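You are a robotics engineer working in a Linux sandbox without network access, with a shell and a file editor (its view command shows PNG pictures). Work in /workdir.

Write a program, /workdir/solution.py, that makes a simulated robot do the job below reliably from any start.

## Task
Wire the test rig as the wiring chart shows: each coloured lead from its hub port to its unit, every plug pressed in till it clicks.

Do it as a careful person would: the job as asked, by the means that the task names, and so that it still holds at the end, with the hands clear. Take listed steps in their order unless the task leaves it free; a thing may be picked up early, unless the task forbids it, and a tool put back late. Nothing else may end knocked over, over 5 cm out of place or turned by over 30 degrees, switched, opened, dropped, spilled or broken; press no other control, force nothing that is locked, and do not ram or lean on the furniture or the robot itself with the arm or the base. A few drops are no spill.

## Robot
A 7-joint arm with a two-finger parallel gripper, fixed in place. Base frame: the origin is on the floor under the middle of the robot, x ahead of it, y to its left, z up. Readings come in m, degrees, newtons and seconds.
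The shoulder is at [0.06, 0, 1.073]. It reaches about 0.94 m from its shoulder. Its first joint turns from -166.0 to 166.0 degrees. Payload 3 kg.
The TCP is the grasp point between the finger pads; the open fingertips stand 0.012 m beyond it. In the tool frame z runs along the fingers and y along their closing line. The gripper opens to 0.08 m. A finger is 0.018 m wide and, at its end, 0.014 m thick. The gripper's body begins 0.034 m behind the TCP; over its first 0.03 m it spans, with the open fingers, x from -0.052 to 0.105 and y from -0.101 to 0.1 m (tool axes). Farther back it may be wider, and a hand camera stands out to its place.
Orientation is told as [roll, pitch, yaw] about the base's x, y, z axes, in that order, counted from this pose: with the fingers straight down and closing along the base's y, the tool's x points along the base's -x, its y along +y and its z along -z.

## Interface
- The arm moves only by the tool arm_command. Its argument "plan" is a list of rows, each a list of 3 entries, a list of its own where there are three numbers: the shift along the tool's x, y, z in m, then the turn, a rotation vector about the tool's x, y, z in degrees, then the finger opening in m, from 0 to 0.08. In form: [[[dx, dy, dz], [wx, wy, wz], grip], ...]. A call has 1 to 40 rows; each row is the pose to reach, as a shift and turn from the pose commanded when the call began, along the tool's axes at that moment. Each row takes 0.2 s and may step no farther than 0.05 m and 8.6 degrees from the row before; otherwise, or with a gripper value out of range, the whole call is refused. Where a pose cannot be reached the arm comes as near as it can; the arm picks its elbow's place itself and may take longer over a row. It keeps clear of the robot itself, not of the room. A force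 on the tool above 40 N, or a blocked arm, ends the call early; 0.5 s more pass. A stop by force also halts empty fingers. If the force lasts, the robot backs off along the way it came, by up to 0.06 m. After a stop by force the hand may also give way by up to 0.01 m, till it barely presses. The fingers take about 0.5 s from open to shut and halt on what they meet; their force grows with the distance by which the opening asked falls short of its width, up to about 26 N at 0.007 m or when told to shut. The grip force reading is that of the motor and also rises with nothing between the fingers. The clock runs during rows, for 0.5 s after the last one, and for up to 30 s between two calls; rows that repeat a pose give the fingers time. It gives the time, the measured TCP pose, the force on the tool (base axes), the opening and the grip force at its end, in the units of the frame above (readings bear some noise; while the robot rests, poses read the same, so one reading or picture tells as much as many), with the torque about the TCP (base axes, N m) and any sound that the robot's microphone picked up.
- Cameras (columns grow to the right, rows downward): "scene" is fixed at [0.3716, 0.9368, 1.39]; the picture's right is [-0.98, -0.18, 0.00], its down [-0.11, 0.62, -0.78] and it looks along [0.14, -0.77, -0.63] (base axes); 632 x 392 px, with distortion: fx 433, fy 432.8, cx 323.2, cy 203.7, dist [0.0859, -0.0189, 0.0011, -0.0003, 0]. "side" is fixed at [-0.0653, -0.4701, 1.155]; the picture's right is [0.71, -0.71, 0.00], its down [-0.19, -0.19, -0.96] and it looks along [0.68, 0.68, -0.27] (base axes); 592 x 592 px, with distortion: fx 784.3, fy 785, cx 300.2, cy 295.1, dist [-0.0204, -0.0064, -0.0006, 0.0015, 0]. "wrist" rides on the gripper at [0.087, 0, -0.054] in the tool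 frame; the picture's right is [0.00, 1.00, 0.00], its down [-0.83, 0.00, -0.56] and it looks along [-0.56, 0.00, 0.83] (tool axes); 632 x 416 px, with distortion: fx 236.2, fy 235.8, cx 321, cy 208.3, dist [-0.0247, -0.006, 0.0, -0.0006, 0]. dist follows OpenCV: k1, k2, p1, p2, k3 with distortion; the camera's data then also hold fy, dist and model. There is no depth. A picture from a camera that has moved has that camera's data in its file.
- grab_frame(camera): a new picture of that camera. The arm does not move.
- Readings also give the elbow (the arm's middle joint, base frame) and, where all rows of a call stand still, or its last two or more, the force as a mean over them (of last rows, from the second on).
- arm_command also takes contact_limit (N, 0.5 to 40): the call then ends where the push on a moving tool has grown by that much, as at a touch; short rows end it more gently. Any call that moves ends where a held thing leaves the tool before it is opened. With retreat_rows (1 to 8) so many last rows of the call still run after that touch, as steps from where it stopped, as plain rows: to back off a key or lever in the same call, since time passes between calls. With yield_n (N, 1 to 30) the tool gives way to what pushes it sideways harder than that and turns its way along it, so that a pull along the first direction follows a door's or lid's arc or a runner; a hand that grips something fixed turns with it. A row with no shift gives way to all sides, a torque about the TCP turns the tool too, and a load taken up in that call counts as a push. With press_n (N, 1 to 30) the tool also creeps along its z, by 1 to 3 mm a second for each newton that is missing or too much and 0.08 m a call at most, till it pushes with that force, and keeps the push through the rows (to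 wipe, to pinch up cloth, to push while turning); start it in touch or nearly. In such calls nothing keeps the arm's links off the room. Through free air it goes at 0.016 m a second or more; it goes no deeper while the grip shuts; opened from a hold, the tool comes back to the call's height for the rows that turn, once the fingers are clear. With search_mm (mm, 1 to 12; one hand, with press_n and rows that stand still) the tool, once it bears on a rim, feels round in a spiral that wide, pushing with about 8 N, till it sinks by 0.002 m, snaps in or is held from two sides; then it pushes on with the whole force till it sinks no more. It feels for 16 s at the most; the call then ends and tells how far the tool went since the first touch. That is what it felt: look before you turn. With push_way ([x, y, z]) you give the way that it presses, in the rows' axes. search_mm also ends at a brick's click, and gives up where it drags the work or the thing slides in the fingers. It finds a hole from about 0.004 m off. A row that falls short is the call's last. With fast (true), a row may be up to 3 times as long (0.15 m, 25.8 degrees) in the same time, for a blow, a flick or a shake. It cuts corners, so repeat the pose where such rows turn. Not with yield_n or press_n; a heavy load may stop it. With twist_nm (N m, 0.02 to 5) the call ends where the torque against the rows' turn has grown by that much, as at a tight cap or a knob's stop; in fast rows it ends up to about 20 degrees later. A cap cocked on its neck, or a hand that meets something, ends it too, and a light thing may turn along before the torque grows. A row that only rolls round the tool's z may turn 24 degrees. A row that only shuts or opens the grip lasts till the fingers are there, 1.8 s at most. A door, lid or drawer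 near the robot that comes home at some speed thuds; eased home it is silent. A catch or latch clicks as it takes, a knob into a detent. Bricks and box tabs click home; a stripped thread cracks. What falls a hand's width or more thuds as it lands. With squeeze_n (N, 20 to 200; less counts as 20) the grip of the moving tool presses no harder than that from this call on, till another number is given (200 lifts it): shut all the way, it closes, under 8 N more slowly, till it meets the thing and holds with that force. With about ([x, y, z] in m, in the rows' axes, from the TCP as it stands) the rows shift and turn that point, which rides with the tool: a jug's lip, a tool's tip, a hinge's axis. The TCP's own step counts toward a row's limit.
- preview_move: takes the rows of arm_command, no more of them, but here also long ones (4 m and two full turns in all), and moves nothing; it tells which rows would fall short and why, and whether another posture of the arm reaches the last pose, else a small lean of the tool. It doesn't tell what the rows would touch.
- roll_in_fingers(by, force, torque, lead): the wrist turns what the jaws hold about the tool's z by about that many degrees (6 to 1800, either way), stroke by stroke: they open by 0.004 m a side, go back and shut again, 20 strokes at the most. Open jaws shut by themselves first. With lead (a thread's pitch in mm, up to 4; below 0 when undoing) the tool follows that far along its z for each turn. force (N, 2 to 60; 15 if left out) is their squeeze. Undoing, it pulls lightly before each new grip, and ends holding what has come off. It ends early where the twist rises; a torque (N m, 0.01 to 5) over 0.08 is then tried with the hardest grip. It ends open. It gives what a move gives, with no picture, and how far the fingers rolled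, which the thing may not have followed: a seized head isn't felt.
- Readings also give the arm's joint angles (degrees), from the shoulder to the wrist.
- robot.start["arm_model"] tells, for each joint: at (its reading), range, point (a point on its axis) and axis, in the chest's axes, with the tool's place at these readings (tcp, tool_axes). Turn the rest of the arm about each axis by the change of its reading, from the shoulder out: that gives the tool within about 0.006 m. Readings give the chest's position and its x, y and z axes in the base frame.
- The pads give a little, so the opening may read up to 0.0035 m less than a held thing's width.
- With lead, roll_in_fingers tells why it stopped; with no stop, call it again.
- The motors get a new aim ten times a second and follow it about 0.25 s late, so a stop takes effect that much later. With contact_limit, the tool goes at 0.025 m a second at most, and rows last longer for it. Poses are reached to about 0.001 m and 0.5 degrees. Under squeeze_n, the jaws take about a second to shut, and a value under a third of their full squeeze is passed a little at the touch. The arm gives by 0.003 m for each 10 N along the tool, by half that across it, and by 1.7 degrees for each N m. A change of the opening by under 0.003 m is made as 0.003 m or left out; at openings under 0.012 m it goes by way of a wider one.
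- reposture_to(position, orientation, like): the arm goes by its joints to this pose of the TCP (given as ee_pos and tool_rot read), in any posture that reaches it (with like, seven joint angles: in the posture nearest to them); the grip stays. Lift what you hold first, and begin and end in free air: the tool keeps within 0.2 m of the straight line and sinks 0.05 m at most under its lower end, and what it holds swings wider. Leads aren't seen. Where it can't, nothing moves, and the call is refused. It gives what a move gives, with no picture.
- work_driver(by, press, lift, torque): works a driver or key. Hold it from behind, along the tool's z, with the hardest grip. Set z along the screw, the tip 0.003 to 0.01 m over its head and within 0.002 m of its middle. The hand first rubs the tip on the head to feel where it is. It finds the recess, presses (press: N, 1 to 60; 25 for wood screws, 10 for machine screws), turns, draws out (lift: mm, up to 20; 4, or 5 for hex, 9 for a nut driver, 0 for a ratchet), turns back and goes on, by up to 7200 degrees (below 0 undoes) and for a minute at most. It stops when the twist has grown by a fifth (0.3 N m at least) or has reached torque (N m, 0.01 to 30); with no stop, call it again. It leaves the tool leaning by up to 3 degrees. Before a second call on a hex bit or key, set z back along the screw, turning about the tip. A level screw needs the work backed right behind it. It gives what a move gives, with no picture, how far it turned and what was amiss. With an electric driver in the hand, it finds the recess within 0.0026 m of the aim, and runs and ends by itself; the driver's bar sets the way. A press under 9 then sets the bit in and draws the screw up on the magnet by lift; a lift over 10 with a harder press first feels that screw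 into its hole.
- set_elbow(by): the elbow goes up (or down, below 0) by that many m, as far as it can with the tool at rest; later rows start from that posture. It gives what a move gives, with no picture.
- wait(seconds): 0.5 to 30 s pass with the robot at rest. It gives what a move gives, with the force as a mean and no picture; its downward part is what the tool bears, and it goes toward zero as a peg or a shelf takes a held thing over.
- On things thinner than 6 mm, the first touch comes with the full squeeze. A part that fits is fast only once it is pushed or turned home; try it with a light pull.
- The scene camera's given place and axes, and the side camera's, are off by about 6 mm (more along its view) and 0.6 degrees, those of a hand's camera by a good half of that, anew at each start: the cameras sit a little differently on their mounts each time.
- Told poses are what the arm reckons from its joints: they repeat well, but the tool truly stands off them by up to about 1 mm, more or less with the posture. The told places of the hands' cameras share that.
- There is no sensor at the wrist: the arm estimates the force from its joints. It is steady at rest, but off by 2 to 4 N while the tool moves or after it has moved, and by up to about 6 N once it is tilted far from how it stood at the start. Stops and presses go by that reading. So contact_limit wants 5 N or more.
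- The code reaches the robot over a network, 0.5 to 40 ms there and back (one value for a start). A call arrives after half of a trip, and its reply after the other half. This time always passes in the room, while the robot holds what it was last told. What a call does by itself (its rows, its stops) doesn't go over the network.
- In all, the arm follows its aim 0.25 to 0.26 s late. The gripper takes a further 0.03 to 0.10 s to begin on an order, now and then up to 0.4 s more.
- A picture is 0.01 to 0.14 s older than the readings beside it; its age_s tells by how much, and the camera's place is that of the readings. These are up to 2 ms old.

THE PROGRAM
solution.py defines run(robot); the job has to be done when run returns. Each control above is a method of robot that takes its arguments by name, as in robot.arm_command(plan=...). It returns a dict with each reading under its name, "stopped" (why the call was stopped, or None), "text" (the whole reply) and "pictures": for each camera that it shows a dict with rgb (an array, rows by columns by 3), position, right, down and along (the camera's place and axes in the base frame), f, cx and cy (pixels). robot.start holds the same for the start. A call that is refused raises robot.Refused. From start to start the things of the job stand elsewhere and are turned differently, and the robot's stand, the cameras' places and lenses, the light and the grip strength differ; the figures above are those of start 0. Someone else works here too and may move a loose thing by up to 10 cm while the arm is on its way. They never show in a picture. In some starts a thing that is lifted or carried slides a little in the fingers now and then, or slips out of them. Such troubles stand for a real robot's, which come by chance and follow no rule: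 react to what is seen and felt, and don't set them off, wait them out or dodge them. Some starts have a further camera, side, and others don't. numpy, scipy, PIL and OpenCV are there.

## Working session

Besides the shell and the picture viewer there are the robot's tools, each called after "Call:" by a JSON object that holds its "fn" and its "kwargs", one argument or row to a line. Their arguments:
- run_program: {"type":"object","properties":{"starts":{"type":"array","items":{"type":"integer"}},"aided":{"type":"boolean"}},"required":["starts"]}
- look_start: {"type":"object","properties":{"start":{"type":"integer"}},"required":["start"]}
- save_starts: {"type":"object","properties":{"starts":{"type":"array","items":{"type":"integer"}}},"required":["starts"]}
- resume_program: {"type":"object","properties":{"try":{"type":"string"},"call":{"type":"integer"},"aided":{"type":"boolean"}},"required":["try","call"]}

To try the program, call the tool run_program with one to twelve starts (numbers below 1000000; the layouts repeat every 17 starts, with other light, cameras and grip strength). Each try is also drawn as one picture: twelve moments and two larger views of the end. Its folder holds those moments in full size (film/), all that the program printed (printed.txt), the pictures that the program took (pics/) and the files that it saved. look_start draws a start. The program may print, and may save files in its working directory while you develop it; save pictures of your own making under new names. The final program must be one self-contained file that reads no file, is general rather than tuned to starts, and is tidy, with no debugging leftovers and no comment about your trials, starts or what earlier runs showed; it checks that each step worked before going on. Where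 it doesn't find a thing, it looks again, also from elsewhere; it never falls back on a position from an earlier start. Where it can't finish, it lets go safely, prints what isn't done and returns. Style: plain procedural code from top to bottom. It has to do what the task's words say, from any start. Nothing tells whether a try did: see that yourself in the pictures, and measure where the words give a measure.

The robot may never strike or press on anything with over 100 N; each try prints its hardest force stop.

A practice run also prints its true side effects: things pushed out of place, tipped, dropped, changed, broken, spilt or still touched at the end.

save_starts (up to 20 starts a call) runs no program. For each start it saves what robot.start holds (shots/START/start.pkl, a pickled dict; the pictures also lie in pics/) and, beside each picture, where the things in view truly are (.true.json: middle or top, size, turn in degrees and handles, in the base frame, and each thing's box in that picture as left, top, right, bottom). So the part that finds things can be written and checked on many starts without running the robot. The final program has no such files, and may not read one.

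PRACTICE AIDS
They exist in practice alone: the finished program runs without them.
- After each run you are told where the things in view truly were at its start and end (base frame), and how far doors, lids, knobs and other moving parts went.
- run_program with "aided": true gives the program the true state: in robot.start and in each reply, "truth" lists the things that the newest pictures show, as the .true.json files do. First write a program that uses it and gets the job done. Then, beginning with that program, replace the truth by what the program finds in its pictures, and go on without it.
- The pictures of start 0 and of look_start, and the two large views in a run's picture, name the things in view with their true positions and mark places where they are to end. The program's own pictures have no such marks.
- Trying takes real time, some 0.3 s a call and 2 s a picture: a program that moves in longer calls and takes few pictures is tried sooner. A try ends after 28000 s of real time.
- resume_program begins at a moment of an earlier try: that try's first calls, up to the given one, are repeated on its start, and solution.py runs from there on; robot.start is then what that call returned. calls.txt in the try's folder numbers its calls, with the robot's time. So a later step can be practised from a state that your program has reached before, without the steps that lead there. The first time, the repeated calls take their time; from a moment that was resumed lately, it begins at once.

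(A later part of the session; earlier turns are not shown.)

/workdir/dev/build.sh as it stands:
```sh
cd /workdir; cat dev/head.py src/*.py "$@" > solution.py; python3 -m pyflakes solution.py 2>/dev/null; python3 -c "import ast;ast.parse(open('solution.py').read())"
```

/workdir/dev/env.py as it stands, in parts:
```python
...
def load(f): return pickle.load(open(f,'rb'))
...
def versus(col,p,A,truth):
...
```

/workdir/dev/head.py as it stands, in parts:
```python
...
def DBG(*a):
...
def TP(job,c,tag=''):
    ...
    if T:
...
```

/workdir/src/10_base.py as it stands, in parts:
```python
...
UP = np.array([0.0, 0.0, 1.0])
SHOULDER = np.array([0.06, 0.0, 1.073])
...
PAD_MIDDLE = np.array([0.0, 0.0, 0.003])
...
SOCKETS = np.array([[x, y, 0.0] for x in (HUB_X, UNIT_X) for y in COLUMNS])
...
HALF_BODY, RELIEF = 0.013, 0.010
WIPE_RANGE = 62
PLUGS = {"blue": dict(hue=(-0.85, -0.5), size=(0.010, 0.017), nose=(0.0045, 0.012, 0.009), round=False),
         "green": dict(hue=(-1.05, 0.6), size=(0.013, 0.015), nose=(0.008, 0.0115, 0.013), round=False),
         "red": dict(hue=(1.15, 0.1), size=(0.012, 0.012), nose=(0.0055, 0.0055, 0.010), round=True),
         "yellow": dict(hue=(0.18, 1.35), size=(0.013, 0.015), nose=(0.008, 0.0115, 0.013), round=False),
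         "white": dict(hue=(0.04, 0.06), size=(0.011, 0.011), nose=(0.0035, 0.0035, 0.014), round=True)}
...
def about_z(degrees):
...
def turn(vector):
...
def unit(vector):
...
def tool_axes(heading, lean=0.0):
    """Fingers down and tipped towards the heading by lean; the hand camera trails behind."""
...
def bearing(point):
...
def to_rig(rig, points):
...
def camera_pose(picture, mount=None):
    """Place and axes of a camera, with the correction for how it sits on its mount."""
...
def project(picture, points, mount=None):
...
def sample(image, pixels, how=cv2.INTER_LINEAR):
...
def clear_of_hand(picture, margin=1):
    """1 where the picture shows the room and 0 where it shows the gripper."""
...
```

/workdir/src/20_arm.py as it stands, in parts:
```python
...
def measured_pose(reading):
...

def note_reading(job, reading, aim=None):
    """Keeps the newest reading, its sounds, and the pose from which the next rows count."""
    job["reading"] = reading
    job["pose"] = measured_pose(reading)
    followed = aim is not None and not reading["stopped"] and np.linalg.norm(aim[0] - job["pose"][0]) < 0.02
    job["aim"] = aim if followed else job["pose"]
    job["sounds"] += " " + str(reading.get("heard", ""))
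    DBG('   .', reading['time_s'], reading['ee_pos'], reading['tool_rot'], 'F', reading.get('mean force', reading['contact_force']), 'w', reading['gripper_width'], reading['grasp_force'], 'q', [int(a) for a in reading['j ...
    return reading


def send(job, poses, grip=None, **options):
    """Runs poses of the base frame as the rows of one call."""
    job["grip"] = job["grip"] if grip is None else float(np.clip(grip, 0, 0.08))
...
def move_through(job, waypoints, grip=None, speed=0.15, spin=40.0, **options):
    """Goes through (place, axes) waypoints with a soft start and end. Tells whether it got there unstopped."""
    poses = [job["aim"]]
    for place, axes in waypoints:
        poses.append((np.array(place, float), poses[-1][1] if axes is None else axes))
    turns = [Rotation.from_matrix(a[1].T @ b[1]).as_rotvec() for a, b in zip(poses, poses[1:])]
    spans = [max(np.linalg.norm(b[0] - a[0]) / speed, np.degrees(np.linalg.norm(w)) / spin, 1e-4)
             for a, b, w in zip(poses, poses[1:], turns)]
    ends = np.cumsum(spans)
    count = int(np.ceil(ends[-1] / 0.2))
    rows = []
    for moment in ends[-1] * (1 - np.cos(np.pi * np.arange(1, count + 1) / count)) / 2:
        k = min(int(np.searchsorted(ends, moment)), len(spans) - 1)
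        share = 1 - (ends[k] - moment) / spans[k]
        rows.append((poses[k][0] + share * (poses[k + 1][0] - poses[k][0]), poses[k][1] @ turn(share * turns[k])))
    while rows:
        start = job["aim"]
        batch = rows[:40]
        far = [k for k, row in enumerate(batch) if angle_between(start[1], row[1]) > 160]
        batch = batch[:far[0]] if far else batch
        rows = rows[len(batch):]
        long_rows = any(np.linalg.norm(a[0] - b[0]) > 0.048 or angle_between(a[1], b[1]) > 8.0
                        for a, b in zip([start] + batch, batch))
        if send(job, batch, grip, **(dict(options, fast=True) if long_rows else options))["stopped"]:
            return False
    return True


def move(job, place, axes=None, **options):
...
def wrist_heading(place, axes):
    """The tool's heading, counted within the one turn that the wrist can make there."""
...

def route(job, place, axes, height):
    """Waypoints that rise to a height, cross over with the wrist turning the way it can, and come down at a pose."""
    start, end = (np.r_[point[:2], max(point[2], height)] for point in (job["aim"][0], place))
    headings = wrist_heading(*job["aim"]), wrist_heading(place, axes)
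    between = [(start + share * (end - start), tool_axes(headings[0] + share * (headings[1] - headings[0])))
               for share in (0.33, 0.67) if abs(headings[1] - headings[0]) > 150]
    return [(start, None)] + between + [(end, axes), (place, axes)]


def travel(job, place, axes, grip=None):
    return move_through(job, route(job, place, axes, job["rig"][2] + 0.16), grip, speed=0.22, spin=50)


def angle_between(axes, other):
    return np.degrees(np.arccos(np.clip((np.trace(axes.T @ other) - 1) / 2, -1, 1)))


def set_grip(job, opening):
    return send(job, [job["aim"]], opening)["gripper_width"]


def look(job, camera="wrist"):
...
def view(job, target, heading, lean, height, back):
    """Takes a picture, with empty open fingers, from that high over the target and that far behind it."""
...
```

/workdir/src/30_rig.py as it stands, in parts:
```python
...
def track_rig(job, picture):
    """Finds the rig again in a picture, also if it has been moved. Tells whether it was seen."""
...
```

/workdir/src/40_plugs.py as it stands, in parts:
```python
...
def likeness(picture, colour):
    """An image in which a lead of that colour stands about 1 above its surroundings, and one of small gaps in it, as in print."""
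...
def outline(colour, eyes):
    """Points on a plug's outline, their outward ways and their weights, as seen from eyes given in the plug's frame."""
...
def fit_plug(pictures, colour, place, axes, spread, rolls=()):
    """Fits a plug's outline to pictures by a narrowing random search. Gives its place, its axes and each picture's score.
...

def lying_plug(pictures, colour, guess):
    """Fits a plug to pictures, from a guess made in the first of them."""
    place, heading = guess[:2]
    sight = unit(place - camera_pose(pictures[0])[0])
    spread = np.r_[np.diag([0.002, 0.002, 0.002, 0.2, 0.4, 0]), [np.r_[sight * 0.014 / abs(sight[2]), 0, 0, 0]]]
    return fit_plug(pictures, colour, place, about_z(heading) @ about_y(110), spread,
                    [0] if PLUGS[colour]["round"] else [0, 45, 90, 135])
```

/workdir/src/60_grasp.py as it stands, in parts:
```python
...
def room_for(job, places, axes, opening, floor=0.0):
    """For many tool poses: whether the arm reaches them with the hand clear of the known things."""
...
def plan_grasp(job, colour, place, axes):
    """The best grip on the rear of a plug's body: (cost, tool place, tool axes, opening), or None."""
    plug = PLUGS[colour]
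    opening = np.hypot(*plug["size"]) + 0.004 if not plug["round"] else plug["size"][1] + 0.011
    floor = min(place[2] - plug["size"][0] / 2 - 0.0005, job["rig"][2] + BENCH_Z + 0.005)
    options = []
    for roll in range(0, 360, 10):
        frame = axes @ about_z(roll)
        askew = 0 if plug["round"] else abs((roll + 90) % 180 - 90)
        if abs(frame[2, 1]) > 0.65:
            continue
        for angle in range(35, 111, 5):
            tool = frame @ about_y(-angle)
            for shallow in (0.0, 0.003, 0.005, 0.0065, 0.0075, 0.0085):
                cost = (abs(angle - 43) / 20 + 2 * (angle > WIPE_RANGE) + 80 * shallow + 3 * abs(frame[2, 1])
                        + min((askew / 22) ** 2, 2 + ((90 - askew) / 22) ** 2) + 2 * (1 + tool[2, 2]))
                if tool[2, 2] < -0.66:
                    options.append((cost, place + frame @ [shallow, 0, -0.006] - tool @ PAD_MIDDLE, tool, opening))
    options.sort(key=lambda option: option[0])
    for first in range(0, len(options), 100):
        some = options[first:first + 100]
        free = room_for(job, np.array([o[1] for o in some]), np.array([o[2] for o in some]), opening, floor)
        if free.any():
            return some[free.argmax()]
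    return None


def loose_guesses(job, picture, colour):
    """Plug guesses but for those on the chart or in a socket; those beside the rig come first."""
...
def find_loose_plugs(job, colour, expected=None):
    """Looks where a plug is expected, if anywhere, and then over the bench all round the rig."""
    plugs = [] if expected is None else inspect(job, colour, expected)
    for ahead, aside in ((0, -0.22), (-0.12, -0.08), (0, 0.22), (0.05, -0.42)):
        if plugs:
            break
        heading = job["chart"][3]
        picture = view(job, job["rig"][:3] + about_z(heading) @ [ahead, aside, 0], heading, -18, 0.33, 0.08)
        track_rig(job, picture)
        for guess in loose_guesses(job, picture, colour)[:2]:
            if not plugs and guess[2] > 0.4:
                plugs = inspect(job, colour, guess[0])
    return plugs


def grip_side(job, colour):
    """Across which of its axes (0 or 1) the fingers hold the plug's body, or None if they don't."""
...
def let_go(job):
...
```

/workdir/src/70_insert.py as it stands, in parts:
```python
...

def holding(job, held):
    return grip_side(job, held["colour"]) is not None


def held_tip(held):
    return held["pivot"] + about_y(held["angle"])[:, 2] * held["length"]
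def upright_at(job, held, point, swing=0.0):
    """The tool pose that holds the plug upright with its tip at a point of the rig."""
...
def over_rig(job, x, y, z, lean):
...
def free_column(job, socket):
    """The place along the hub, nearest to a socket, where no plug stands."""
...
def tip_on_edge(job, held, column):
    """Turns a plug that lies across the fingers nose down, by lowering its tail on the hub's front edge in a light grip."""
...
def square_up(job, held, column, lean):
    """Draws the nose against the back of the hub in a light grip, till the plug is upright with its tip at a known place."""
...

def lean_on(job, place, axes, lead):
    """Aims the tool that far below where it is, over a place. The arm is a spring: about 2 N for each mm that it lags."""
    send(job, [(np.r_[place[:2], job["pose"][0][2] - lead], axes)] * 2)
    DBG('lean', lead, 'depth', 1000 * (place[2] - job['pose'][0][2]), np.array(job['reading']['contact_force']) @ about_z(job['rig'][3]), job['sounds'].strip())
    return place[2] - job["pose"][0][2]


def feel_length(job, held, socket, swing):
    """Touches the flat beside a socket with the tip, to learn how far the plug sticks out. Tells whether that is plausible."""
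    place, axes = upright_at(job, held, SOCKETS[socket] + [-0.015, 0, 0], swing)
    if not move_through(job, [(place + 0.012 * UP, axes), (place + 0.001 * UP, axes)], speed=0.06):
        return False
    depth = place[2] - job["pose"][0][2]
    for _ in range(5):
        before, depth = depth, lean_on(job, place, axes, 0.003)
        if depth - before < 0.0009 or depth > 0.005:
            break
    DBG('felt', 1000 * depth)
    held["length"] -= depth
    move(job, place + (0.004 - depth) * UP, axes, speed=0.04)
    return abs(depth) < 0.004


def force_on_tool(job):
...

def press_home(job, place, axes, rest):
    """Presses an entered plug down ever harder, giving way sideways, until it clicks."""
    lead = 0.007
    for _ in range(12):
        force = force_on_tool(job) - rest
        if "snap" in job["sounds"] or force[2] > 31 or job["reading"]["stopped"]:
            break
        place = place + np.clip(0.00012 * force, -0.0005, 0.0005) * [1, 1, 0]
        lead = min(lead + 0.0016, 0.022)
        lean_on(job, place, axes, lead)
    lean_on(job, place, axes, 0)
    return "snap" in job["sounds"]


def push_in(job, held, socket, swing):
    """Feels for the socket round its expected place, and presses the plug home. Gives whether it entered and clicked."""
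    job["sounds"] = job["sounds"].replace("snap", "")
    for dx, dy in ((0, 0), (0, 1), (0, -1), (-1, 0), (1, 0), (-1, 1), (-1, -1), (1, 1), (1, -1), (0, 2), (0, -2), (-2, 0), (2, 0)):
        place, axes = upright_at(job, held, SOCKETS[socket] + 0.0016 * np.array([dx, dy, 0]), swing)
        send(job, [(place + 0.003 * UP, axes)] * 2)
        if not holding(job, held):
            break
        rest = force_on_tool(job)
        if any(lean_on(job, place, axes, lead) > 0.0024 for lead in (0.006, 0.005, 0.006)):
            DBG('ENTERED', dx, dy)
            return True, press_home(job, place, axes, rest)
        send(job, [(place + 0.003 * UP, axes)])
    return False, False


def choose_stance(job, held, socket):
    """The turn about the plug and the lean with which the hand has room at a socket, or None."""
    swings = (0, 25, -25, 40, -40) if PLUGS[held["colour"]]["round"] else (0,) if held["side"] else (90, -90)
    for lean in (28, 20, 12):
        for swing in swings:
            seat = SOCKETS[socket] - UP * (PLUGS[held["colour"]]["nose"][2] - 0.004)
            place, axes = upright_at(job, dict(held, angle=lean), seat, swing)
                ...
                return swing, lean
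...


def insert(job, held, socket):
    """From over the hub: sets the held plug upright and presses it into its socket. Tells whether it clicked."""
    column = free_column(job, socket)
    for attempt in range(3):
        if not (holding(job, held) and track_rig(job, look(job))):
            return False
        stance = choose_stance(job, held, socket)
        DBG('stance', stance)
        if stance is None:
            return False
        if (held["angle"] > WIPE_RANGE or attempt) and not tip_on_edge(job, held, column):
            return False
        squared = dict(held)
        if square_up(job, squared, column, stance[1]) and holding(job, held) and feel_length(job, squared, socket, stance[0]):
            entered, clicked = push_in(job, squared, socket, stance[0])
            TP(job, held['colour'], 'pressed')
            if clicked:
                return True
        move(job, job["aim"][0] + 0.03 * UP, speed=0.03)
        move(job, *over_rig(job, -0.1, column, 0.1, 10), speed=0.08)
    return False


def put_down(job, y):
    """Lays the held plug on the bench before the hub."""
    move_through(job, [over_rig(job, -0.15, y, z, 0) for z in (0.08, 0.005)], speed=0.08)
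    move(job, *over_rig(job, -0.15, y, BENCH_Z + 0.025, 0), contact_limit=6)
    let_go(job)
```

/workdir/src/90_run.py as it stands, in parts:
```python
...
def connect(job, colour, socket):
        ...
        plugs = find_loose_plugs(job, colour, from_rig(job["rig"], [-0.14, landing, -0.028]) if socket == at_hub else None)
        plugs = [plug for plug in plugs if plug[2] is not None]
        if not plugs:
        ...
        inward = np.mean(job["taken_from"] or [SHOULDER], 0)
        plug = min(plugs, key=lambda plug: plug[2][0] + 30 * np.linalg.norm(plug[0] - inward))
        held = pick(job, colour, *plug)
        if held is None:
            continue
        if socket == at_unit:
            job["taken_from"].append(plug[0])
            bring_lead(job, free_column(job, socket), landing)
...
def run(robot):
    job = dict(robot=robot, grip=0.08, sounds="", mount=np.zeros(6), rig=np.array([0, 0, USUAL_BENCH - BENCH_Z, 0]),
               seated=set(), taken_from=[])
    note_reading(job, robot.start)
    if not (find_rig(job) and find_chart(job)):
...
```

```bash
cd /workdir && python3 - <<'E'
s=open('src/40_plugs.py').read()
s=s.replace('''def lying_plug(pictures, colour, guess):''','''def outline_edges(picture, image, clear, colour, place, axes):
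    """Outline points in the plug's frame, the pixels of the edges found near them, the ways across those and their weights."""
    points, ways, weights = (part[0] if part.ndim > 1 else part for part in outline(colour, ((camera_pose(picture)[0] - place) @ axes)[None]))
    pixels = project(picture, points @ axes.T + place)
    across = unit(project(picture, (points + 0.001 * ways) @ axes.T + place) - pixels)
    steps = np.arange(-5, 5.1, 0.25)
    line = pixels[:, None] + across[:, None] * steps[:, None]
    rgb, like = sample(picture["rgb"].astype(np.float32), line), sample(image, line)
    drop = np.clip(like[:, :-12] - like[:, 12:], 0, 0.6) * sample(clear, line).min(1, keepdims=True)
    strength = (drop * np.linalg.norm(rgb[:, 4:-8] - rgb[:, 8:-4], axis=2)) ** 2 + 1e-9
    found = pixels + across * (strength @ steps[6:-6] / strength.sum(1))[:, None]
    return points, found, across, np.sqrt(weights / weights.max()) * drop.max(1) / 0.6


def sharpen(pictures, colour, place, axes):
    """Refines a plug's pose till its outline lies on the edges in the pictures."""
    layers = [(picture, likeness(picture, colour)[0], clear_of_hand(picture, 2)) for picture in pictures]
    for _ in range(5):
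        edges = [outline_edges(*layer, colour, place, axes) for layer in layers]

        def errors(x):
            turned = axes @ turn(x[3:6])
            return np.concatenate([x[:3] / 0.005, x[3:6] / 0.3, x[6:] / SWELL] + [
                (((project(picture, points @ turned.T + place + x[:3]) - found) * across).sum(1) + x[6]) * weights / 0.4
                for picture, (points, found, across, weights) in zip(pictures, edges)])

        change = least_squares(errors, np.zeros(7), loss="soft_l1", x_scale="jac", max_nfev=8).x
        place, axes = place + change[:3], axes @ turn(change[3:6])
    return place, axes


def lying_plug(pictures, colour, guess):''')
open('src/40_plugs.py','w').write(s)
E
cat > dev/t.py <<'E'
exec(open('dev/env.py').read())
SWELL=float(sys.argv[1])
cases=load('dev/cases.pkl')
R={}
def err(c,p,A):
    e,tl,yw=versus(c['col'],p,A,[c['t']])
    return np.r_[e,tl,0 if PLUGS[c['col']]['round'] else yw]
t0=time.time()
for c in cases:
    if c['sc'].mean()<0.7: continue
    pics=[load(f)['pic'] for f in c['fs']]
    rows=[err(c,c['p'],c['A'])]
    p,A=sharpen(pics[:2],c['col'],c['p'],c['A']); rows.append(err(c,p,A))
    if len(pics)>2: p,A=sharpen(pics,c['col'],p,A)
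    rows.append(err(c,p,A))
    R.setdefault(c['tag'],[]).append(rows)
    if np.abs(rows[2][:3]).max()>2 or abs(rows[2][3])>6: print(c['tag'],c['col'],c['fs'][0],np.round(rows,1).tolist())
print(time.time()-t0)
for k,v in R.items():
    v=np.array(v); print(k,len(v)); print(np.c_[v.mean(0),v.std(0)].round(1))
E
python3 dev/t.py 0.3
```

```text
tray blue runs/009_start10/k006_view.pkl [[-2.0, -1.6, 1.2, -12.3, -0.4], [-2.8, -0.6, 3.6, -29.5, -0.9], [-1.2, -0.3, 0.4, -23.6, -0.5]]
tray red runs/009_start10/k038_view.pkl [[-1.8, -1.3, 0.8, -2.9, 0.0], [0.1, -1.1, -1.1, -11.0, 0.0], [-0.8, -0.6, 0.0, -9.8, 0.0]]
Bfar red runs/009_start10/k050_view.pkl [[-1.1, 0.6, -2.8, 1.9, 0.0], [-0.8, 0.5, -2.7, 0.6, 0.0], [-0.5, 0.7, -2.7, 2.1, 0.0]]
tray white runs/009_start10/k069_view.pkl [[-1.0, -0.6, 2.4, -15.0, 0.0], [-0.9, -1.0, 1.7, -10.4, 0.0], [-0.8, -0.8, 1.6, -20.9, 0.0]]
tray blue runs/009_start18/k006_view.pkl [[-1.3, -2.7, 1.5, -16.5, -0.6], [-0.4, -1.9, 0.5, -17.1, -0.1], [0.6, -1.1, -1.0, -19.4, -0.1]]
Bclose blue runs/009_start18/k020_view.pkl [[0.8, -0.1, -2.1, -0.8, 0.8], [0.6, -0.0, -2.2, -0.6, 0.3], [0.6, -0.0, -2.2, -0.6, 0.3]]
tray red runs/009_start18/k037_view.pkl [[-2.0, -1.2, 0.8, -4.4, 0.0], [-0.4, -1.0, -1.1, -9.8, 0.0], [-0.4, -0.3, -1.0, -11.6, 0.0]]
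tray yellow runs/009_start18/k052_view.pkl [[-1.1, -3.1, -0.6, -6.8, -39.4], [-1.0, -2.5, -0.7, -13.2, -52.0], [-1.0, -2.2, -1.1, -18.2, -75.1]]
Bclose yellow runs/009_start18/k066_view.pkl [[-0.6, 0.5, -2.0, 0.4, 47.5], [-0.5, 1.3, -3.0, -2.9, 50.5], [-0.5, 1.3, -3.0, -2.9, 50.5]]
tray white runs/009_start18/k068_view.pkl [[-0.1, -0.5, -1.8, -14.6, 0.0], [-0.1, -0.6, -2.6, -10.6, 0.0], [-0.9, -0.6, 1.4, -14.2, 0.0]]
Bclose white runs/009_start18/k081_view.pkl [[0.8, -1.0, 1.4, 5.8, 0.0], [2.7, -0.5, 0.6, -1.7, 0.0], [2.7, -0.5, 0.6, -1.7, 0.0]]
tray blue runs/009_start24/k006_view.pkl [[-2.1, -2.5, -1.2, -1.3, 0.5], [-1.6, -2.0, -0.3, -0.7, 0.1], [-1.0, -1.1, -0.8, -9.0, 0.3]]
tray green runs/009_start24/k021_view.pkl [[-1.9, -1.9, 1.0, -1.4, -0.2], [-0.2, -1.4, -0.8, -1.4, 0.2], [-1.5, -0.4, 2.3, -11.0, 3.3]]
Bfar green runs/009_start24/k033_view.pkl [[0.1, -0.1, -1.3, 2.8, -1.8], [-0.2, -0.2, -0.4, -9.3, -1.4], [-0.2, -0.3, 0.0, -8.3, -0.4]]
Bclose red runs/009_start24/k051_view.pkl [[0.4, -4.7, 17.7, 5.9, 0.0], [-0.7, -4.7, 19.1, 11.1, 0.0], [-0.7, -4.7, 19.1, 11.1, 0.0]]
tray blue runs/009_start30/k006_view.pkl [[0.1, -2.7, -2.6, -6.3, -0.1], [0.1, -2.1, -1.3, -4.0, -0.2], [-0.2, -1.0, -0.1, -10.1, 0.1]]
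tray green runs/009_start30/k021_view.pkl [[0.4, -3.2, -0.2, -2.0, -0.2], [1.3, -2.9, -1.3, -5.6, -3.9], [-0.7, -1.5, 1.3, -11.0, -5.5]]
tray red runs/009_start30/k036_view.pkl [[0.0, -1.1, -1.5, -2.8, 0.0], [0.4, -1.0, -2.5, -6.2, 0.0], [0.0, -0.3, -1.1, -6.7, 0.0]]
Bfar red runs/009_start30/k048_view.pkl [[0.7, 0.3, -0.8, 4.7, 0.0], [0.1, 0.4, -2.7, -0.3, 0.0], [0.1, 0.7, -2.4, -0.3, 0.0]]
Bfar yellow runs/009_start30/k064_view.pkl [[1.1, 1.4, 2.3, 17.0, 17.1], [1.1, 1.4, 1.0, 13.6, 13.3], [-0.0, 2.1, -0.6, 0.4, -12.6]]
tray blue runs/009_start32/k006_view.pkl [[-2.9, -1.4, 1.9, -16.8, -0.7], [0.1, -1.6, -1.6, -23.4, 4.0], [-0.7, -0.2, -0.4, -21.9, 0.4]]
tray red runs/009_start32/k037_view.pkl [[9.5, -9.3, -13.5, -41.5, 0.0], [-0.1, -1.4, -1.7, -10.5, 0.0], [-2.7, -0.0, 1.4, -14.4, 0.0]]
tray yellow runs/009_start32/k053_view.pkl [[-2.1, -2.1, 6.9, -5.4, 0.7], [-1.3, -2.5, 4.1, -34.1, 0.7], [-1.4, -1.1, 3.7, -46.1, 0.1]]
tray white runs/009_start32/k069_view.pkl [[-2.2, -0.1, 4.3, -11.3, 0.0], [-2.0, -0.4, 4.1, -19.4, 0.0], [-2.0, 0.2, 5.0, -19.9, 0.0]]
10.216774940490723
tray 22
[[ -0.5  -2.    0.1  -8.3  -2.3   2.5   1.8   3.6   9.    8.5]
 [ -0.5  -1.3  -0.1 -10.7  -2.4   0.9   0.8   2.    9.1  10.9]
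 [ -0.7  -0.6   0.4 -13.2  -3.4   0.8   0.6   1.6   9.7  15.7]]
Bfar 22
[[  0.2  -0.3  -0.6   1.9 -10.1   0.8   0.7   1.4   4.3  27.6]
 [  0.1  -0.2  -1.   -0.1 -11.    0.6   0.6   1.    3.8  29.8]
 [  0.1  -0.   -0.8  -0.5  11.6   0.5   0.7   0.8   2.   30.2]]
Bclose 21
[[ 0.1 -0.3  0.3  0.7 -0.1  0.7  1.1  4.   3.  21.9]
 [ 0.2 -0.2  0.4  0.3  0.1  0.8  1.1  4.3  2.8 22.7]
 [ 0.2 -0.2  0.4  0.3  0.1  0.8  1.1  4.3  2.8 22.7]]
B11 3
[[  1.4  -0.7  -2.8  -2.2 -11.3   0.8   0.3   1.5   4.1   7.1]
 [  0.5  -0.1  -0.7  -0.9  -4.4   0.2   0.1   0.1   1.3   2.6]
 [  0.4  -0.   -0.7  -1.4  -5.1   0.2   0.2   0.1   0.7   3.9]]
```

```bash
cd /workdir && cat > dev/t.py <<'E'
exec(open('dev/env.py').read())
rigs=load('dev/rigs.pkl')
print(type(rigs), len(rigs))
def elbow_offset(place, axes):
    """Where the forearm's upper end lies off the tool's axis (tool x,y), with the elbow up."""
    joint = place - 0.207*axes[:,2]
    out = about_z(bearing(joint))[:,0]
    wrist = joint - 0.088*out
    for _ in range(6):
        span = wrist-SHOULDER; D=min(np.linalg.norm(span),0.719)
        along=unit(span); up=unit(UP-along*along[2])
        a=np.arccos(np.clip((D*D+0.3928**2-0.3266**2)/(2*D*0.3928),-1,1))+np.arctan2(0.0825,0.384)
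        upper = wrist+0.384*(up*np.sin(a)-along*np.cos(a))
        off=(upper-joint)@axes*[1,1,0]
        wrist=joint+0.088*axes@unit(off)
    return off[:2]
for k,r in (rigs.items() if isinstance(rigs,dict) else enumerate(rigs)):
    r=np.array(r); job=dict(rig=r)
    out=[]
    for sock in (0,4,9):
      for sw,lean in ((0,28),(0,20),(90,28)):
        held=dict(pivot=np.array([-.006,0,.009]),angle=lean,length=0.029)
        o=elbow_offset(*upright_at(job,held,SOCKETS[sock]-[0.015,0,0.008],sw))
        out.append('%3d/%4d'%(1000*np.hypot(*o),np.degrees(np.arctan2(-o[1],o[0]))))
      out.append('|')
    print(k,r.round(2),int(bearing(r)),' '.join(out))
E
python3 dev/t.py
```

```text
<class 'dict'> 17
0 [  0.54   0.45   0.79 -24.  ] 42 379/ 108 369/  99 138/ -47 | 296/ 127 266/ 114 125/-119 | 275/ 118 253/ 103 161/-108 |
1 [0.67 0.32 0.79 6.  ] 27 193/  91 205/  66 282/-105 | 113/ 105 117/  60 314/-123 | 116/  65 160/  32 355/-114 |
2 [ 0.67  0.32  0.79 12.  ] 27 165/  90 179/  61 299/-110 |  86/ 100  99/  41 337/-125 |  96/  47 158/  17 378/-116 |
3 [  0.56   0.39   0.79 -12.  ] 37 303/ 106 295/  93 176/ -85 | 228/ 126 199/ 107 198/-125 | 209/ 112 195/  89 230/-114 |
4 [  0.54   0.49   0.79 -12.  ] 45 353/ 102 349/  91 176/ -61 | 264/ 120 240/ 105 167/-113 | 248/ 109 237/  91 204/-104 |
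5 [ 0.58  0.34  0.79 -6.  ] 33 256/ 107 247/  89 204/-100 | 187/ 127 159/ 102 237/-128 | 167/ 109 160/  79 269/-118 |
6 [0.58 0.46 0.79 0.  ] 41 288/  96 291/  81 223/ -84 | 202/ 114 186/  90 234/-116 | 192/  95 199/  70 274/-107 |
7 [  0.8   -0.11   0.79 -18.  ] -8 144/  70 182/  41 342/-109 |  62/  46 129/   4 379/-122 | 128/   4 211/   2 426/-112 |
8 [ 0.61  0.51  0.79 -6.  ] 42 348/  90 357/  79 238/ -64 | 242/ 107 233/  88 212/-103 | 238/  91 248/  72 258/ -95 |
9 [ 0.66  0.39  0.79 12.  ] 33 195/  86 213/  62 292/-102 | 113/  97 124/  52 322/-121 | 123/  57 176/  28 365/-111 |
10 [ 0.69  0.43  0.79 -6.  ] 34 310/  85 326/  73 263/ -75 | 207/ 101 206/  78 252/-107 | 210/  80 234/  60 301/ -98 |
11 [0.67 0.44 0.79 6.  ] 35 252/  81 273/  65 287/ -89 | 157/  93 167/  62 297/-113 | 169/  65 212/  42 346/-103 |
12 [  0.64   0.37   0.79 -12.  ] 32 296/  98 297/  84 211/ -82 | 212/ 116 193/  94 222/-117 | 199/  99 201/  75 260/-107 |
13 [ 0.53  0.5   0.79 30.  ] 46 169/  90 183/  62 295/-109 |  91/ 103 101/  46 332/-125 |  98/  52 156/  20 373/-116 |
14 [0.7  0.44 0.79 6.  ] 34 252/  78 278/  61 300/ -88 | 154/  87 171/  56 309/-111 | 174/  58 224/  38 360/-102 |
15 [  0.64   0.4    0.79 -24.  ] 34 369/  99 367/  90 186/ -55 | 274/ 118 252/ 103 163/-108 | 259/ 107 250/  89 202/ -99 |
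16 [ 0.69  0.37  0.79 12.  ] 30 184/  82 207/  57 306/-104 | 101/  88 121/  41 337/-121 | 120/  44 184/  21 382/-111 |
```

```bash
cd /workdir && cat > dev/ed.py <<'E'
def rep(f,a,b):
    p='/workdir/src/'+f; s=open(p).read()
    assert s.count(a)==1,(f,s.count(a),a[:60])
    open(p,'w').write(s.replace(a,b))
def setdef(f,name,new):
    import re
    p='/workdir/src/'+f; s=open(p).read()
    m=re.search(r'^def '+name+r'\(.*?(?=^\S|\Z)',s,re.S|re.M)
    m=re.search(r'^def '+name+r'\([^\n]*\n(?:(?:[ \t][^\n]*)?\n)*',s,re.M)
    assert m,name
    tail='\n\n' if m.end()<len(s) else ''
    open(p,'w').write(s[:m.start()]+(new.strip('\n')+'\n'+tail if new else '')+s[m.end():])
E
python3 - <<'E'
exec(open('/workdir/dev/ed.py').read())
rep('40_plugs.py','x[6:] / SWELL','x[6:] / 0.3')
setdef('20_arm.py','note_reading','''
def note_reading(job, reading, aim=None):
    """Keeps the newest reading, its sounds, whether the arm followed, and the pose from which the next rows count."""
    pose = measured_pose(reading)
    followed = (aim is not None and not reading["stopped"] and np.linalg.norm(aim[0] - pose[0]) < 0.025
                and angle_between(aim[1], pose[1]) < 3)
    job.update(reading=reading, pose=pose, followed=followed, aim=aim if followed else pose)
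    job["sounds"] += [sound for sound in ("snap", "pop") if sound in str(reading.get("heard", ""))]
    DBG('   .', reading['time_s'], to_rig(job['rig'], pose[0]), reading['tool_rot'], 'F', np.round(np.array(reading.get('mean force', reading['contact_force'])) @ about_z(job['rig'][3]), 1), 'w', reading['gripper_width'], reading['grasp_force'], 'q', [int(a) for a in reading['joint angles']], reading.get('heard', ''))
    DBG('NOT FOLLOWED', reading['text'].replace('\\n', ' | ')[:500]) if aim is not None and not followed else 0
    return reading
''')
rep('20_arm.py','''        if send(job, batch, grip, **(dict(options, fast=True) if long_rows else options))["stopped"]:
''','''        send(job, batch, grip, **(dict(options, fast=True) if long_rows else options))
        if not job["followed"]:
''')
setdef('20_arm.py','route','''
def route(job, place, axes, height):
    """Waypoints that rise to a height, cross over and come down at a pose. The wrist turns upright, the way that it can."""
    start, end = (np.r_[point[:2], max(point[2], height)] for point in (job["aim"][0], place))
    headings = wrist_heading(*job["aim"]), wrist_heading(place, axes)
    between = [(start + share * (end - start), tool_axes(headings[0] + share * (headings[1] - headings[0])))
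               for share in (0.2, 0.5, 0.8) if abs(headings[1] - headings[0]) > 20]
    return [(start, None)] + between + [(end, axes), (place, axes)]
''')
setdef('20_arm.py','travel','''
def travel(job, place, axes, grip=None):
    """Takes the empty hand to a pose, by way of a fresh posture if the arm gets stuck at its joints' limits."""
    if move_through(job, route(job, place, axes, job["rig"][2] + 0.16), grip, speed=0.22, spin=50):
        return True
    move(job, job["aim"][0] - 0.12 * job["aim"][1][:, 2])
    way = bearing(job["aim"][0])
    rest = SHOULDER + about_z(way) @ [0.45, 0, 0.03]
    note_reading(job, job["robot"].reposture_to(position=rest.tolist(), orientation=[0, 0, way], like=[way, -5, 0, 120, 0, 60, 0]))
    return move_through(job, route(job, place, axes, job["rig"][2] + 0.16), grip, speed=0.22, spin=50)
''')
rep('60_grasp.py','''    options = []
    for roll''','''    diagonal = np.degrees(np.arctan2(*plug["size"]))
    options = []
    for roll''')
rep('60_grasp.py','''for roll in range(0, 360, 10):''','''for roll in range(0, 360, 6):''')
rep('60_grasp.py','''min((askew / 22) ** 2, 2 + ((90 - askew) / 22) ** 2)''','''min((3 * askew / diagonal) ** 2, 2 + (3 * (90 - askew) / (90 - diagonal)) ** 2)''')
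setdef('60_grasp.py','inspect','''
def inspect(job, colour, spot, way):
    """Looks at a spot from both sides of the way that a plug lies there. Gives the loose plugs of that colour."""
    heading = job["rig"][3]
    pictures = [view(job, spot + about_z(way)[:, 1] * side, heading, -10, 0.21, 0.09) for side in (0.065, -0.065)]
    track_rig(job, pictures[0])
    plugs = []
    for order in (1, -1):
        for guess in loose_guesses(job, pictures[::order][0], colour)[:4]:
            if plugs and guess[2] < 0.5:
                break
            place, axes, scores = lying_plug(pictures[::order], colour, guess)
            DBG('fit', colour, to_rig(job['rig'], place), axes[:, 2] @ about_z(job['rig'][3]), axes[2, 1], guess[2], scores)
            if scores.mean() > (0.86 if colour == "white" else 0.72) and scores.min() > 0.6:
                place, axes = sharpen(pictures, colour, place, axes)
                plugs.append(dict(place=place, axes=axes, pictures=pictures, grasp=plan_grasp(job, colour, place, axes)))
                VS(job, colour, place, axes, plugs[-1]['grasp'])
        if plugs:
            break
    return plugs
''')
rep('60_grasp.py','inspect(job, colour, expected)','inspect(job, colour, expected, job["rig"][3])')
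rep('60_grasp.py','inspect(job, colour, guess[0])','inspect(job, colour, *guess[:2])')
setdef('60_grasp.py','pick','''
def pick(job, colour, plug):
    """Takes a last look and grips the plug. Gives how it sits in the hand, or None."""
    _, spot, tool, opening = plug["grasp"]
    if not travel(job, spot - 0.035 * tool[:, 2] + 0.008 * UP, tool, opening):
        return None
    picture = look(job)
    across = np.linalg.svd([plug["place"] - camera_pose(picture)[0]])[2][1:]
    place, axes, score = fit_plug([picture], colour, plug["place"], plug["axes"], np.c_[0.002 * across, np.zeros((2, 3))])
    DBG('last look', score, 1000 * (place - plug['place']), 'tool z', tool[:, 2] @ about_z(job['rig'][3]), 'y', tool[:, 1] @ about_z(job['rig'][3]))
    if score[0] < 0.45 or np.linalg.norm(place - plug["place"]) > 0.004:
        return None
    place, axes = sharpen(plug["pictures"] + [picture], colour, place, axes)
    grasp = plan_grasp(job, colour, place, axes)
    VS(job, colour, place, axes, grasp)
    if grasp is None or angle_between(tool, grasp[2]) > 25:
        return None
    _, spot, tool, _ = grasp
    move(job, spot + 0.006 * UP, tool, speed=0.04)
    move(job, spot, speed=0.01, contact_limit=6)
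    spot, tool = job["pose"]
    set_grip(job, 0)
    middle, nose = (place - spot) @ tool * [1, 0, 1], unit(axes[:, 2] @ tool * [1, 0, 1])
    pivot = middle + nose * ((PAD_MIDDLE - middle) @ nose)
    held = dict(colour=colour, side=grip_side(job, colour), pivot=pivot, angle=np.degrees(np.arctan2(nose[0], nose[2])),
                length=(middle - pivot) @ nose + HALF_BODY + PLUGS[colour]["nose"][2])
    DBG('held', held)
    TP(job, colour, 'picked')
    return held
''')
setdef('70_insert.py','holding','''
def holding(job, held):
    size = PLUGS[held["colour"]]["size"]
    return size[0] - 0.0021 < job["reading"]["gripper_width"] < np.hypot(*size) + 0.003
''')
setdef('70_insert.py','lean_on','''
def lean_on(job, place, axes, lead):
    """Aims the tool that far below where it is, over a place. The arm is a spring: about 2 N for each mm that it lags."""
    send(job, [(np.r_[place[:2], job["pose"][0][2] - lead], axes)] * 2)
    DBG('lean', lead, 'depth', 1000 * (place[2] - job['pose'][0][2]), np.round(np.array(job['reading']['contact_force']) @ about_z(job['rig'][3]), 1), np.round(np.array(job['reading']['wrist_torque']) @ about_z(job['rig'][3]), 2), job['sounds'])
    return place[2] - job["pose"][0][2]
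''')
setdef('70_insert.py','feel_length','''
def feel_length(job, held, socket, swing):
    """Touches the flat beside a socket with the tip. Gives by how much the plug sticks out less than was thought."""
    place, axes = upright_at(job, held, SOCKETS[socket] + [-0.015, 0, 0], swing)
    move_through(job, route(job, place + 0.001 * UP, axes, place[2] + (0.025 if swing else 0.012)), speed=0.06)
    depth = place[2] - job["pose"][0][2]
    for _ in range(5):
        if not job["followed"]:
            return np.inf
        before, depth = depth, lean_on(job, place, axes, 0.003)
        if depth - before < 0.0009 or depth > 0.006:
            break
    DBG('felt', 1000 * depth)
    move(job, place + (0.004 - depth) * UP, axes, speed=0.04)
    return depth
''')
setdef('70_insert.py','press_home','''
def rock(job, held, degrees):
    """Rocks the plug to and fro about its nose under the present push, which frees it where it binds."""
    place, axes = job["aim"]
    nose = place + axes @ held_tip(held) + 0.003 * UP
    turns = [turn(axes[:, 1] * np.radians(degrees * share)) for share in (0.7, 1, 1, 0, -0.7, -1, -1, 0, 0)]
    send(job, [(nose + tilt @ (place - nose), tilt @ axes) for tilt in turns])
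    TP(job, held['colour'], 'rocked')


def press_home(job, held, place, axes, rest):
    """Presses an entered plug down ever harder, giving way sideways, until it clicks."""
    for lead, degrees in ((0.008, 0), (0.009, 0), (0.0095, 3), (0.0105, 5), (0.0115, 5), (0.013, 7), (0.0145, 7), (0.016, 7)):
        force = force_on_tool(job) - rest
        if "snap" in job["sounds"] or force[2] > 30 or not job["followed"]:
            break
        place = place + np.clip(0.00012 * force, -0.0005, 0.0005) * [1, 1, 0]
        lean_on(job, place, axes, lead)
        if degrees and job["followed"] and "snap" not in job["sounds"]:
            rock(job, held, degrees)
    lean_on(job, place, axes, 0)
    return "snap" in job["sounds"]
''')
setdef('70_insert.py','push_in','''
def push_in(job, held, socket, swing):
    """Feels for the socket round its expected place, and presses the plug home. Tells whether it clicked."""
    job["sounds"] = [sound for sound in job["sounds"] if sound != "snap"]
    for dx, dy in ((0, 0), (0, 1), (0, -1), (-1, 0), (1, 0), (-1, 1), (-1, -1), (1, 1), (1, -1), (0, 2), (0, -2), (-2, 0), (2, 0)):
        place, axes = upright_at(job, held, SOCKETS[socket] + 0.0016 * np.array([dx, dy, 0]), swing)
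        send(job, [(place + 0.003 * UP, axes)] * 2)
        if not (job["followed"] and holding(job, held)):
            break
        rest = force_on_tool(job)
        if any(lean_on(job, place, axes, lead) > 0.0024 for lead in (0.006, 0.005, 0.006)):
            DBG('ENTERED', dx, dy)
            return press_home(job, held, place, axes, rest)
        TP(job, held['colour'], 'missed')
        send(job, [(place + 0.003 * UP, axes)])
    return False
''')
setdef('70_insert.py','choose_stance','''
def choose_swing(job, held, socket, lean):
    """The turn about the plug with which the hand has room at a socket, or None."""
    for swing in (0, 25, -25, 40, -40, 60) if PLUGS[held["colour"]]["round"] else (0,) if held["side"] else (90,):
        seat = SOCKETS[socket] - UP * (PLUGS[held["colour"]]["nose"][2] - 0.004)
        place, axes = upright_at(job, dict(held, angle=lean), seat, swing)
        if room_for(job, place[None], axes[None], 0.025)[0]:
            return swing
    return None
''')
setdef('70_insert.py','insert','''
def insert(job, held, socket):
    """From over the hub: sets the held plug upright and presses it into its socket. Tells whether it clicked.

    Squaring up turns the plug in the fingers one way only, so each further try is made with less lean.
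    """
    column = free_column(job, socket)
    for lean in (28, 20, 12):
        held["side"] = grip_side(job, held["colour"])
        if held["side"] is None or not track_rig(job, look(job)):
            return False
        swing = choose_swing(job, held, socket, lean)
        DBG('stance', swing, lean)
        if swing is None:
            continue
        if held["angle"] > WIPE_RANGE and not tip_on_edge(job, held, column):
            return False
        if square_up(job, held, column, lean) and holding(job, held):
            short = feel_length(job, held, socket, swing)
            if short > 0.006:
                held["angle"] = 90
            else:
                held["length"] -= short
            if abs(short) < 0.003 and push_in(job, held, socket, swing):
                TP(job, held['colour'], 'pressed')
                return True
        move(job, job["aim"][0] + 0.03 * UP, speed=0.03)
        move_through(job, route(job, *over_rig(job, -0.1, column, 0.09, 10), 0), speed=0.08)
    return False
''')
rep('90_run.py','plug[2] is not None]','plug["grasp"] is not None]')
rep('90_run.py','plug[2][0] + 30 * np.linalg.norm(plug[0] - inward)','plug["grasp"][0] + 50 * np.linalg.norm(plug["place"] - inward)')
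rep('90_run.py','''        held = pick(job, colour, *plug)
        if held is None:
            continue
''','''        held = pick(job, colour, plug)
        if held is None:
            continue
        if not holding(job, held):
            let_go(job)
            continue
''')
rep('90_run.py','append(plug[0])','append(plug["place"])')
rep('90_run.py','sounds=""','sounds=[]')
rep('90_run.py','range(5):','range(3):')
E
cat >> dev/head.py <<'E'
def VS(job,col,p,A,grasp):
    T=[t for t in job['reading'].get('truth') or [] if t['name']==col+' plug']
    c=p+A[:,2]*(PLUGS[col]['nose'][2]-RELIEF)/2
    out=['plug',col,to_rig(job['rig'],p),_np.round(A[:,2]@about_z(job['rig'][3]),2),'roll',round(A[2,1],2),'cost',grasp and round(grasp[0],1)]
    if T:
        t=min(T,key=lambda t:_np.linalg.norm(t['centre']-c))
        out+=['err',_np.round((c-t['centre'])*1000,1),round(_np.degrees(_np.arccos(abs(A[2,2])))-t['tilt']),round((_np.degrees(_np.arctan2(A[1,1],A[0,1]))-t['yaw']+90)%180-90)]
    DBG(*out)
E
sh dev/build.sh
```

```text
(no output)
```

Call:
{"fn": "run_program", "kwargs": {
  "starts": [0,3,5,6],
  "aided": true
}}

```text
start 0: the program ran to its end; ended at 658 s after 468 calls; force stops 1, the hardest at 40 N; side effects: none; picture: runs/012_start0/film.png
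truly, at the start (base frame, m): red lead middle [0.624, 0.113, 0.757]; red plug middle [0.638, 0.215, 0.76], turned -176.0 degrees; red plug middle [0.595, 0.212, 0.76], turned -176.0 degrees; yellow lead middle [0.379, 0.096, 0.757]; yellow plug middle [0.393, 0.199, 0.76], turned -176.0 degrees; yellow plug middle [0.349, 0.195, 0.76], turned -176.0 degrees; green lead middle [0.706, 0.119, 0.757]; green plug middle [0.72, 0.223, 0.76], turned -176.0 degrees; green plug middle [0.676, 0.219, 0.76], turned -176.0 degrees; white lead middle [0.46, 0.101, 0.757]; white plug middle [0.475, 0.205, 0.76], turned -176.0 degrees; white plug middle [0.431, 0.202, 0.76], turned -176.0 degrees; blue lead middle [0.542, 0.108, 0.757]; blue plug middle [0.557, 0.209, 0.759], turned -176.0 degrees; blue plug middle [0.513, 0.205, 0.759], turned -176.0 degrees; leads tray middle [0.54, 0.131, 0.77], turned -176.0 degrees
truly, at the end (base frame, m): red lead middle [0.581, 0.523, 0.83]; red plug middle [0.502, 0.58, 0.807], turned 159.0 degrees; red plug middle [0.584, 0.493, 0.806], turned -111.0 degrees; yellow lead middle [0.553, 0.475, 0.848]; yellow plug middle [0.484, 0.531, 0.805], turned -110.0 degrees; yellow plug middle [0.547, 0.395, 0.805], turned -110.0 degrees; green lead middle [0.573, 0.505, 0.82]; green plug middle [0.466, 0.482, 0.805], turned 70.0 degrees; green plug middle [0.602, 0.542, 0.805], turned -110.0 degrees; white lead middle [0.528, 0.415, 0.853]; white plug middle [0.528, 0.347, 0.804], turned -85.0 degrees; white plug middle [0.448, 0.433, 0.804], turned -18.0 degrees; blue lead middle [0.51, 0.446, 0.821]; blue plug middle [0.428, 0.384, 0.807], turned -110.0 degrees; blue plug middle [0.565, 0.444, 0.807], turned -109.0 degrees; test rig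 middle [0.539, 0.454, 0.785], turned -111.0 degrees

start 3: the program ran to its end; ended at 701 s after 431 calls; force stops 0; side effects: none; picture: runs/012_start3/film.png
truly, at the start (base frame, m): red lead middle [0.658, 0.078, 0.757]; red plug middle [0.679, 0.178, 0.76], turned -180.0 degrees; red plug middle [0.635, 0.178, 0.76], turned -180.0 degrees; yellow lead middle [0.412, 0.077, 0.757]; yellow plug middle [0.433, 0.178, 0.76], turned -180.0 degrees; yellow plug middle [0.389, 0.178, 0.76], turned -180.0 degrees; green lead middle [0.74, 0.078, 0.757]; green plug middle [0.761, 0.18, 0.76], turned -180.0 degrees; green plug middle [0.717, 0.18, 0.76], turned -180.0 degrees; white lead middle [0.494, 0.077, 0.757]; white plug middle [0.515, 0.179, 0.76], turned -180.0 degrees; white plug middle [0.471, 0.179, 0.76], turned -180.0 degrees; blue lead middle [0.575, 0.078, 0.757]; blue plug middle [0.597, 0.177, 0.759], turned -180.0 degrees; blue plug middle [0.553, 0.177, 0.759], turned -180.0 degrees; leads tray middle [0.576, 0.101, 0.77], turned -180.0 degrees
truly, at the end (base frame, m): red lead middle [0.602, 0.468, 0.845]; red plug middle [0.502, 0.505, 0.807], turned -145.0 degrees; red plug middle [0.595, 0.435, 0.806], turned -100.0 degrees; yellow lead middle [0.565, 0.382, 0.828]; yellow plug middle [0.577, 0.333, 0.804], turned -100.0 degrees; yellow plug middle [0.491, 0.454, 0.805], turned 79.0 degrees; green lead middle [0.641, 0.463, 0.828]; green plug middle [0.545, 0.396, 0.788], turned -81.0 degrees; green plug middle [0.605, 0.486, 0.805], turned -101.0 degrees; white lead middle [0.552, 0.303, 0.835]; white plug middle [0.568, 0.282, 0.804], turned -75.0 degrees; white plug middle [0.473, 0.352, 0.804], turned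 -54.0 degrees; blue lead middle [0.531, 0.373, 0.813]; blue plug middle [0.463, 0.299, 0.807], turned -100.0 degrees; blue plug middle [0.586, 0.384, 0.807], turned -99.0 degrees; test rig middle [0.559, 0.389, 0.785], turned -100.0 degrees
The green lead is not wired.

start 5: the program ran to its end; ended at 568 s after 394 calls; force stops 0; side effects: none; picture: runs/012_start5/film.png
truly, at the start (base frame, m): red lead middle [0.671, 0.007, 0.757]; red plug middle [0.689, 0.108, 0.76], turned -178.0 degrees; red plug middle [0.645, 0.106, 0.76], turned -178.0 degrees; yellow lead middle [0.425, -0.002, 0.757]; yellow plug middle [0.443, 0.1, 0.76], turned -178.0 degrees; yellow plug middle [0.399, 0.098, 0.76], turned -178.0 degrees; green lead middle [0.753, 0.01, 0.757]; green plug middle [0.771, 0.113, 0.76], turned -178.0 degrees; green plug middle [0.727, 0.111, 0.76], turned -178.0 degrees; white lead middle [0.507, 0.001, 0.757]; white plug middle [0.525, 0.104, 0.76], turned -178.0 degrees; white plug middle [0.481, 0.102, 0.76], turned -178.0 degrees; blue lead middle [0.589, 0.004, 0.757]; blue plug middle [0.607, 0.105, 0.759], turned -178.0 degrees; blue plug middle [0.563, 0.103, 0.759], turned -178.0 degrees; leads tray middle [0.588, 0.027, 0.77], turned -178.0 degrees
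truly, at the end (base frame, m): red lead middle [0.594, 0.412, 0.831]; red plug middle [0.503, 0.442, 0.807], turned -140.0 degrees; red plug middle [0.604, 0.38, 0.806], turned -95.0 degrees; yellow lead middle [0.58, 0.327, 0.833]; yellow plug middle [0.499, 0.39, 0.805], turned -96.0 degrees; yellow plug middle [0.595, 0.276, 0.805], turned -95.0 degrees; green lead middle [0.581, 0.362, 0.853]; green plug middle [0.494, 0.339, 0.805], turned -95.0 degrees; green plug middle [0.61, 0.432, 0.805], turned -96.0 degrees; white lead middle [0.571, 0.283, 0.846]; white plug middle [0.59, 0.225, 0.804], turned -68.0 degrees; white plug middle [0.489, 0.286, 0.804], turned 39.0 degrees; blue lead middle [0.555, 0.365, 0.815]; blue plug middle [0.427, 0.334, 0.765], turned -108.0 degrees; blue plug middle [0.6, 0.328, 0.807], turned -94.0 degrees; test rig middle [0.572, 0.331, 0.785], turned -95.0 degrees

start 6: the program ran to its end; ended at 541 s after 394 calls; force stops 0; side effects: none; picture: runs/012_start6/film.png
truly, at the start (base frame, m): red lead middle [0.656, 0.143, 0.757]; red plug middle [0.683, 0.242, 0.76], turned 178.0 degrees; red plug middle [0.639, 0.244, 0.76], turned 178.0 degrees; yellow lead middle [0.411, 0.154, 0.757]; yellow plug middle [0.437, 0.254, 0.76], turned 178.0 degrees; yellow plug middle [0.393, 0.256, 0.76], turned 178.0 degrees; green lead middle [0.739, 0.139, 0.757]; green plug middle [0.765, 0.24, 0.76], turned 178.0 degrees; green plug middle [0.721, 0.242, 0.76], turned 178.0 degrees; white lead middle [0.493, 0.15, 0.757]; white plug middle [0.519, 0.251, 0.76], turned 178.0 degrees; white plug middle [0.475, 0.253, 0.76], turned 178.0 degrees; blue lead middle [0.574, 0.147, 0.757]; blue plug middle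 [0.601, 0.245, 0.759], turned 178.0 degrees; blue plug middle [0.557, 0.247, 0.759], turned 178.0 degrees
truly, at the end (base frame, m): red lead middle [0.579, 0.51, 0.827]; red plug middle [0.598, 0.513, 0.806], turned -91.0 degrees; red plug middle [0.492, 0.566, 0.807], turned -47.0 degrees; yellow lead middle [0.584, 0.487, 0.87]; yellow plug middle [0.597, 0.409, 0.805], turned -90.0 degrees; yellow plug middle [0.493, 0.515, 0.805], turned 89.0 degrees; green lead middle [0.588, 0.483, 0.851]; green plug middle [0.491, 0.463, 0.805], turned 89.0 degrees; green plug middle [0.599, 0.566, 0.805], turned -91.0 degrees; white lead middle [0.581, 0.414, 0.841]; white plug middle [0.597, 0.357, 0.804], turned -64.0 degrees; white plug middle [0.492, 0.41, 0.805], turned 44.0 degrees; blue lead middle [0.628, 0.387, 0.82]; blue plug middle [0.598, 0.461, 0.807], turned -92.0 degrees; blue plug middle [0.514, 0.355, 0.803], turned -94.0 degrees; test rig middle [0.57, 0.462, 0.785], turned -91.0 degrees
```

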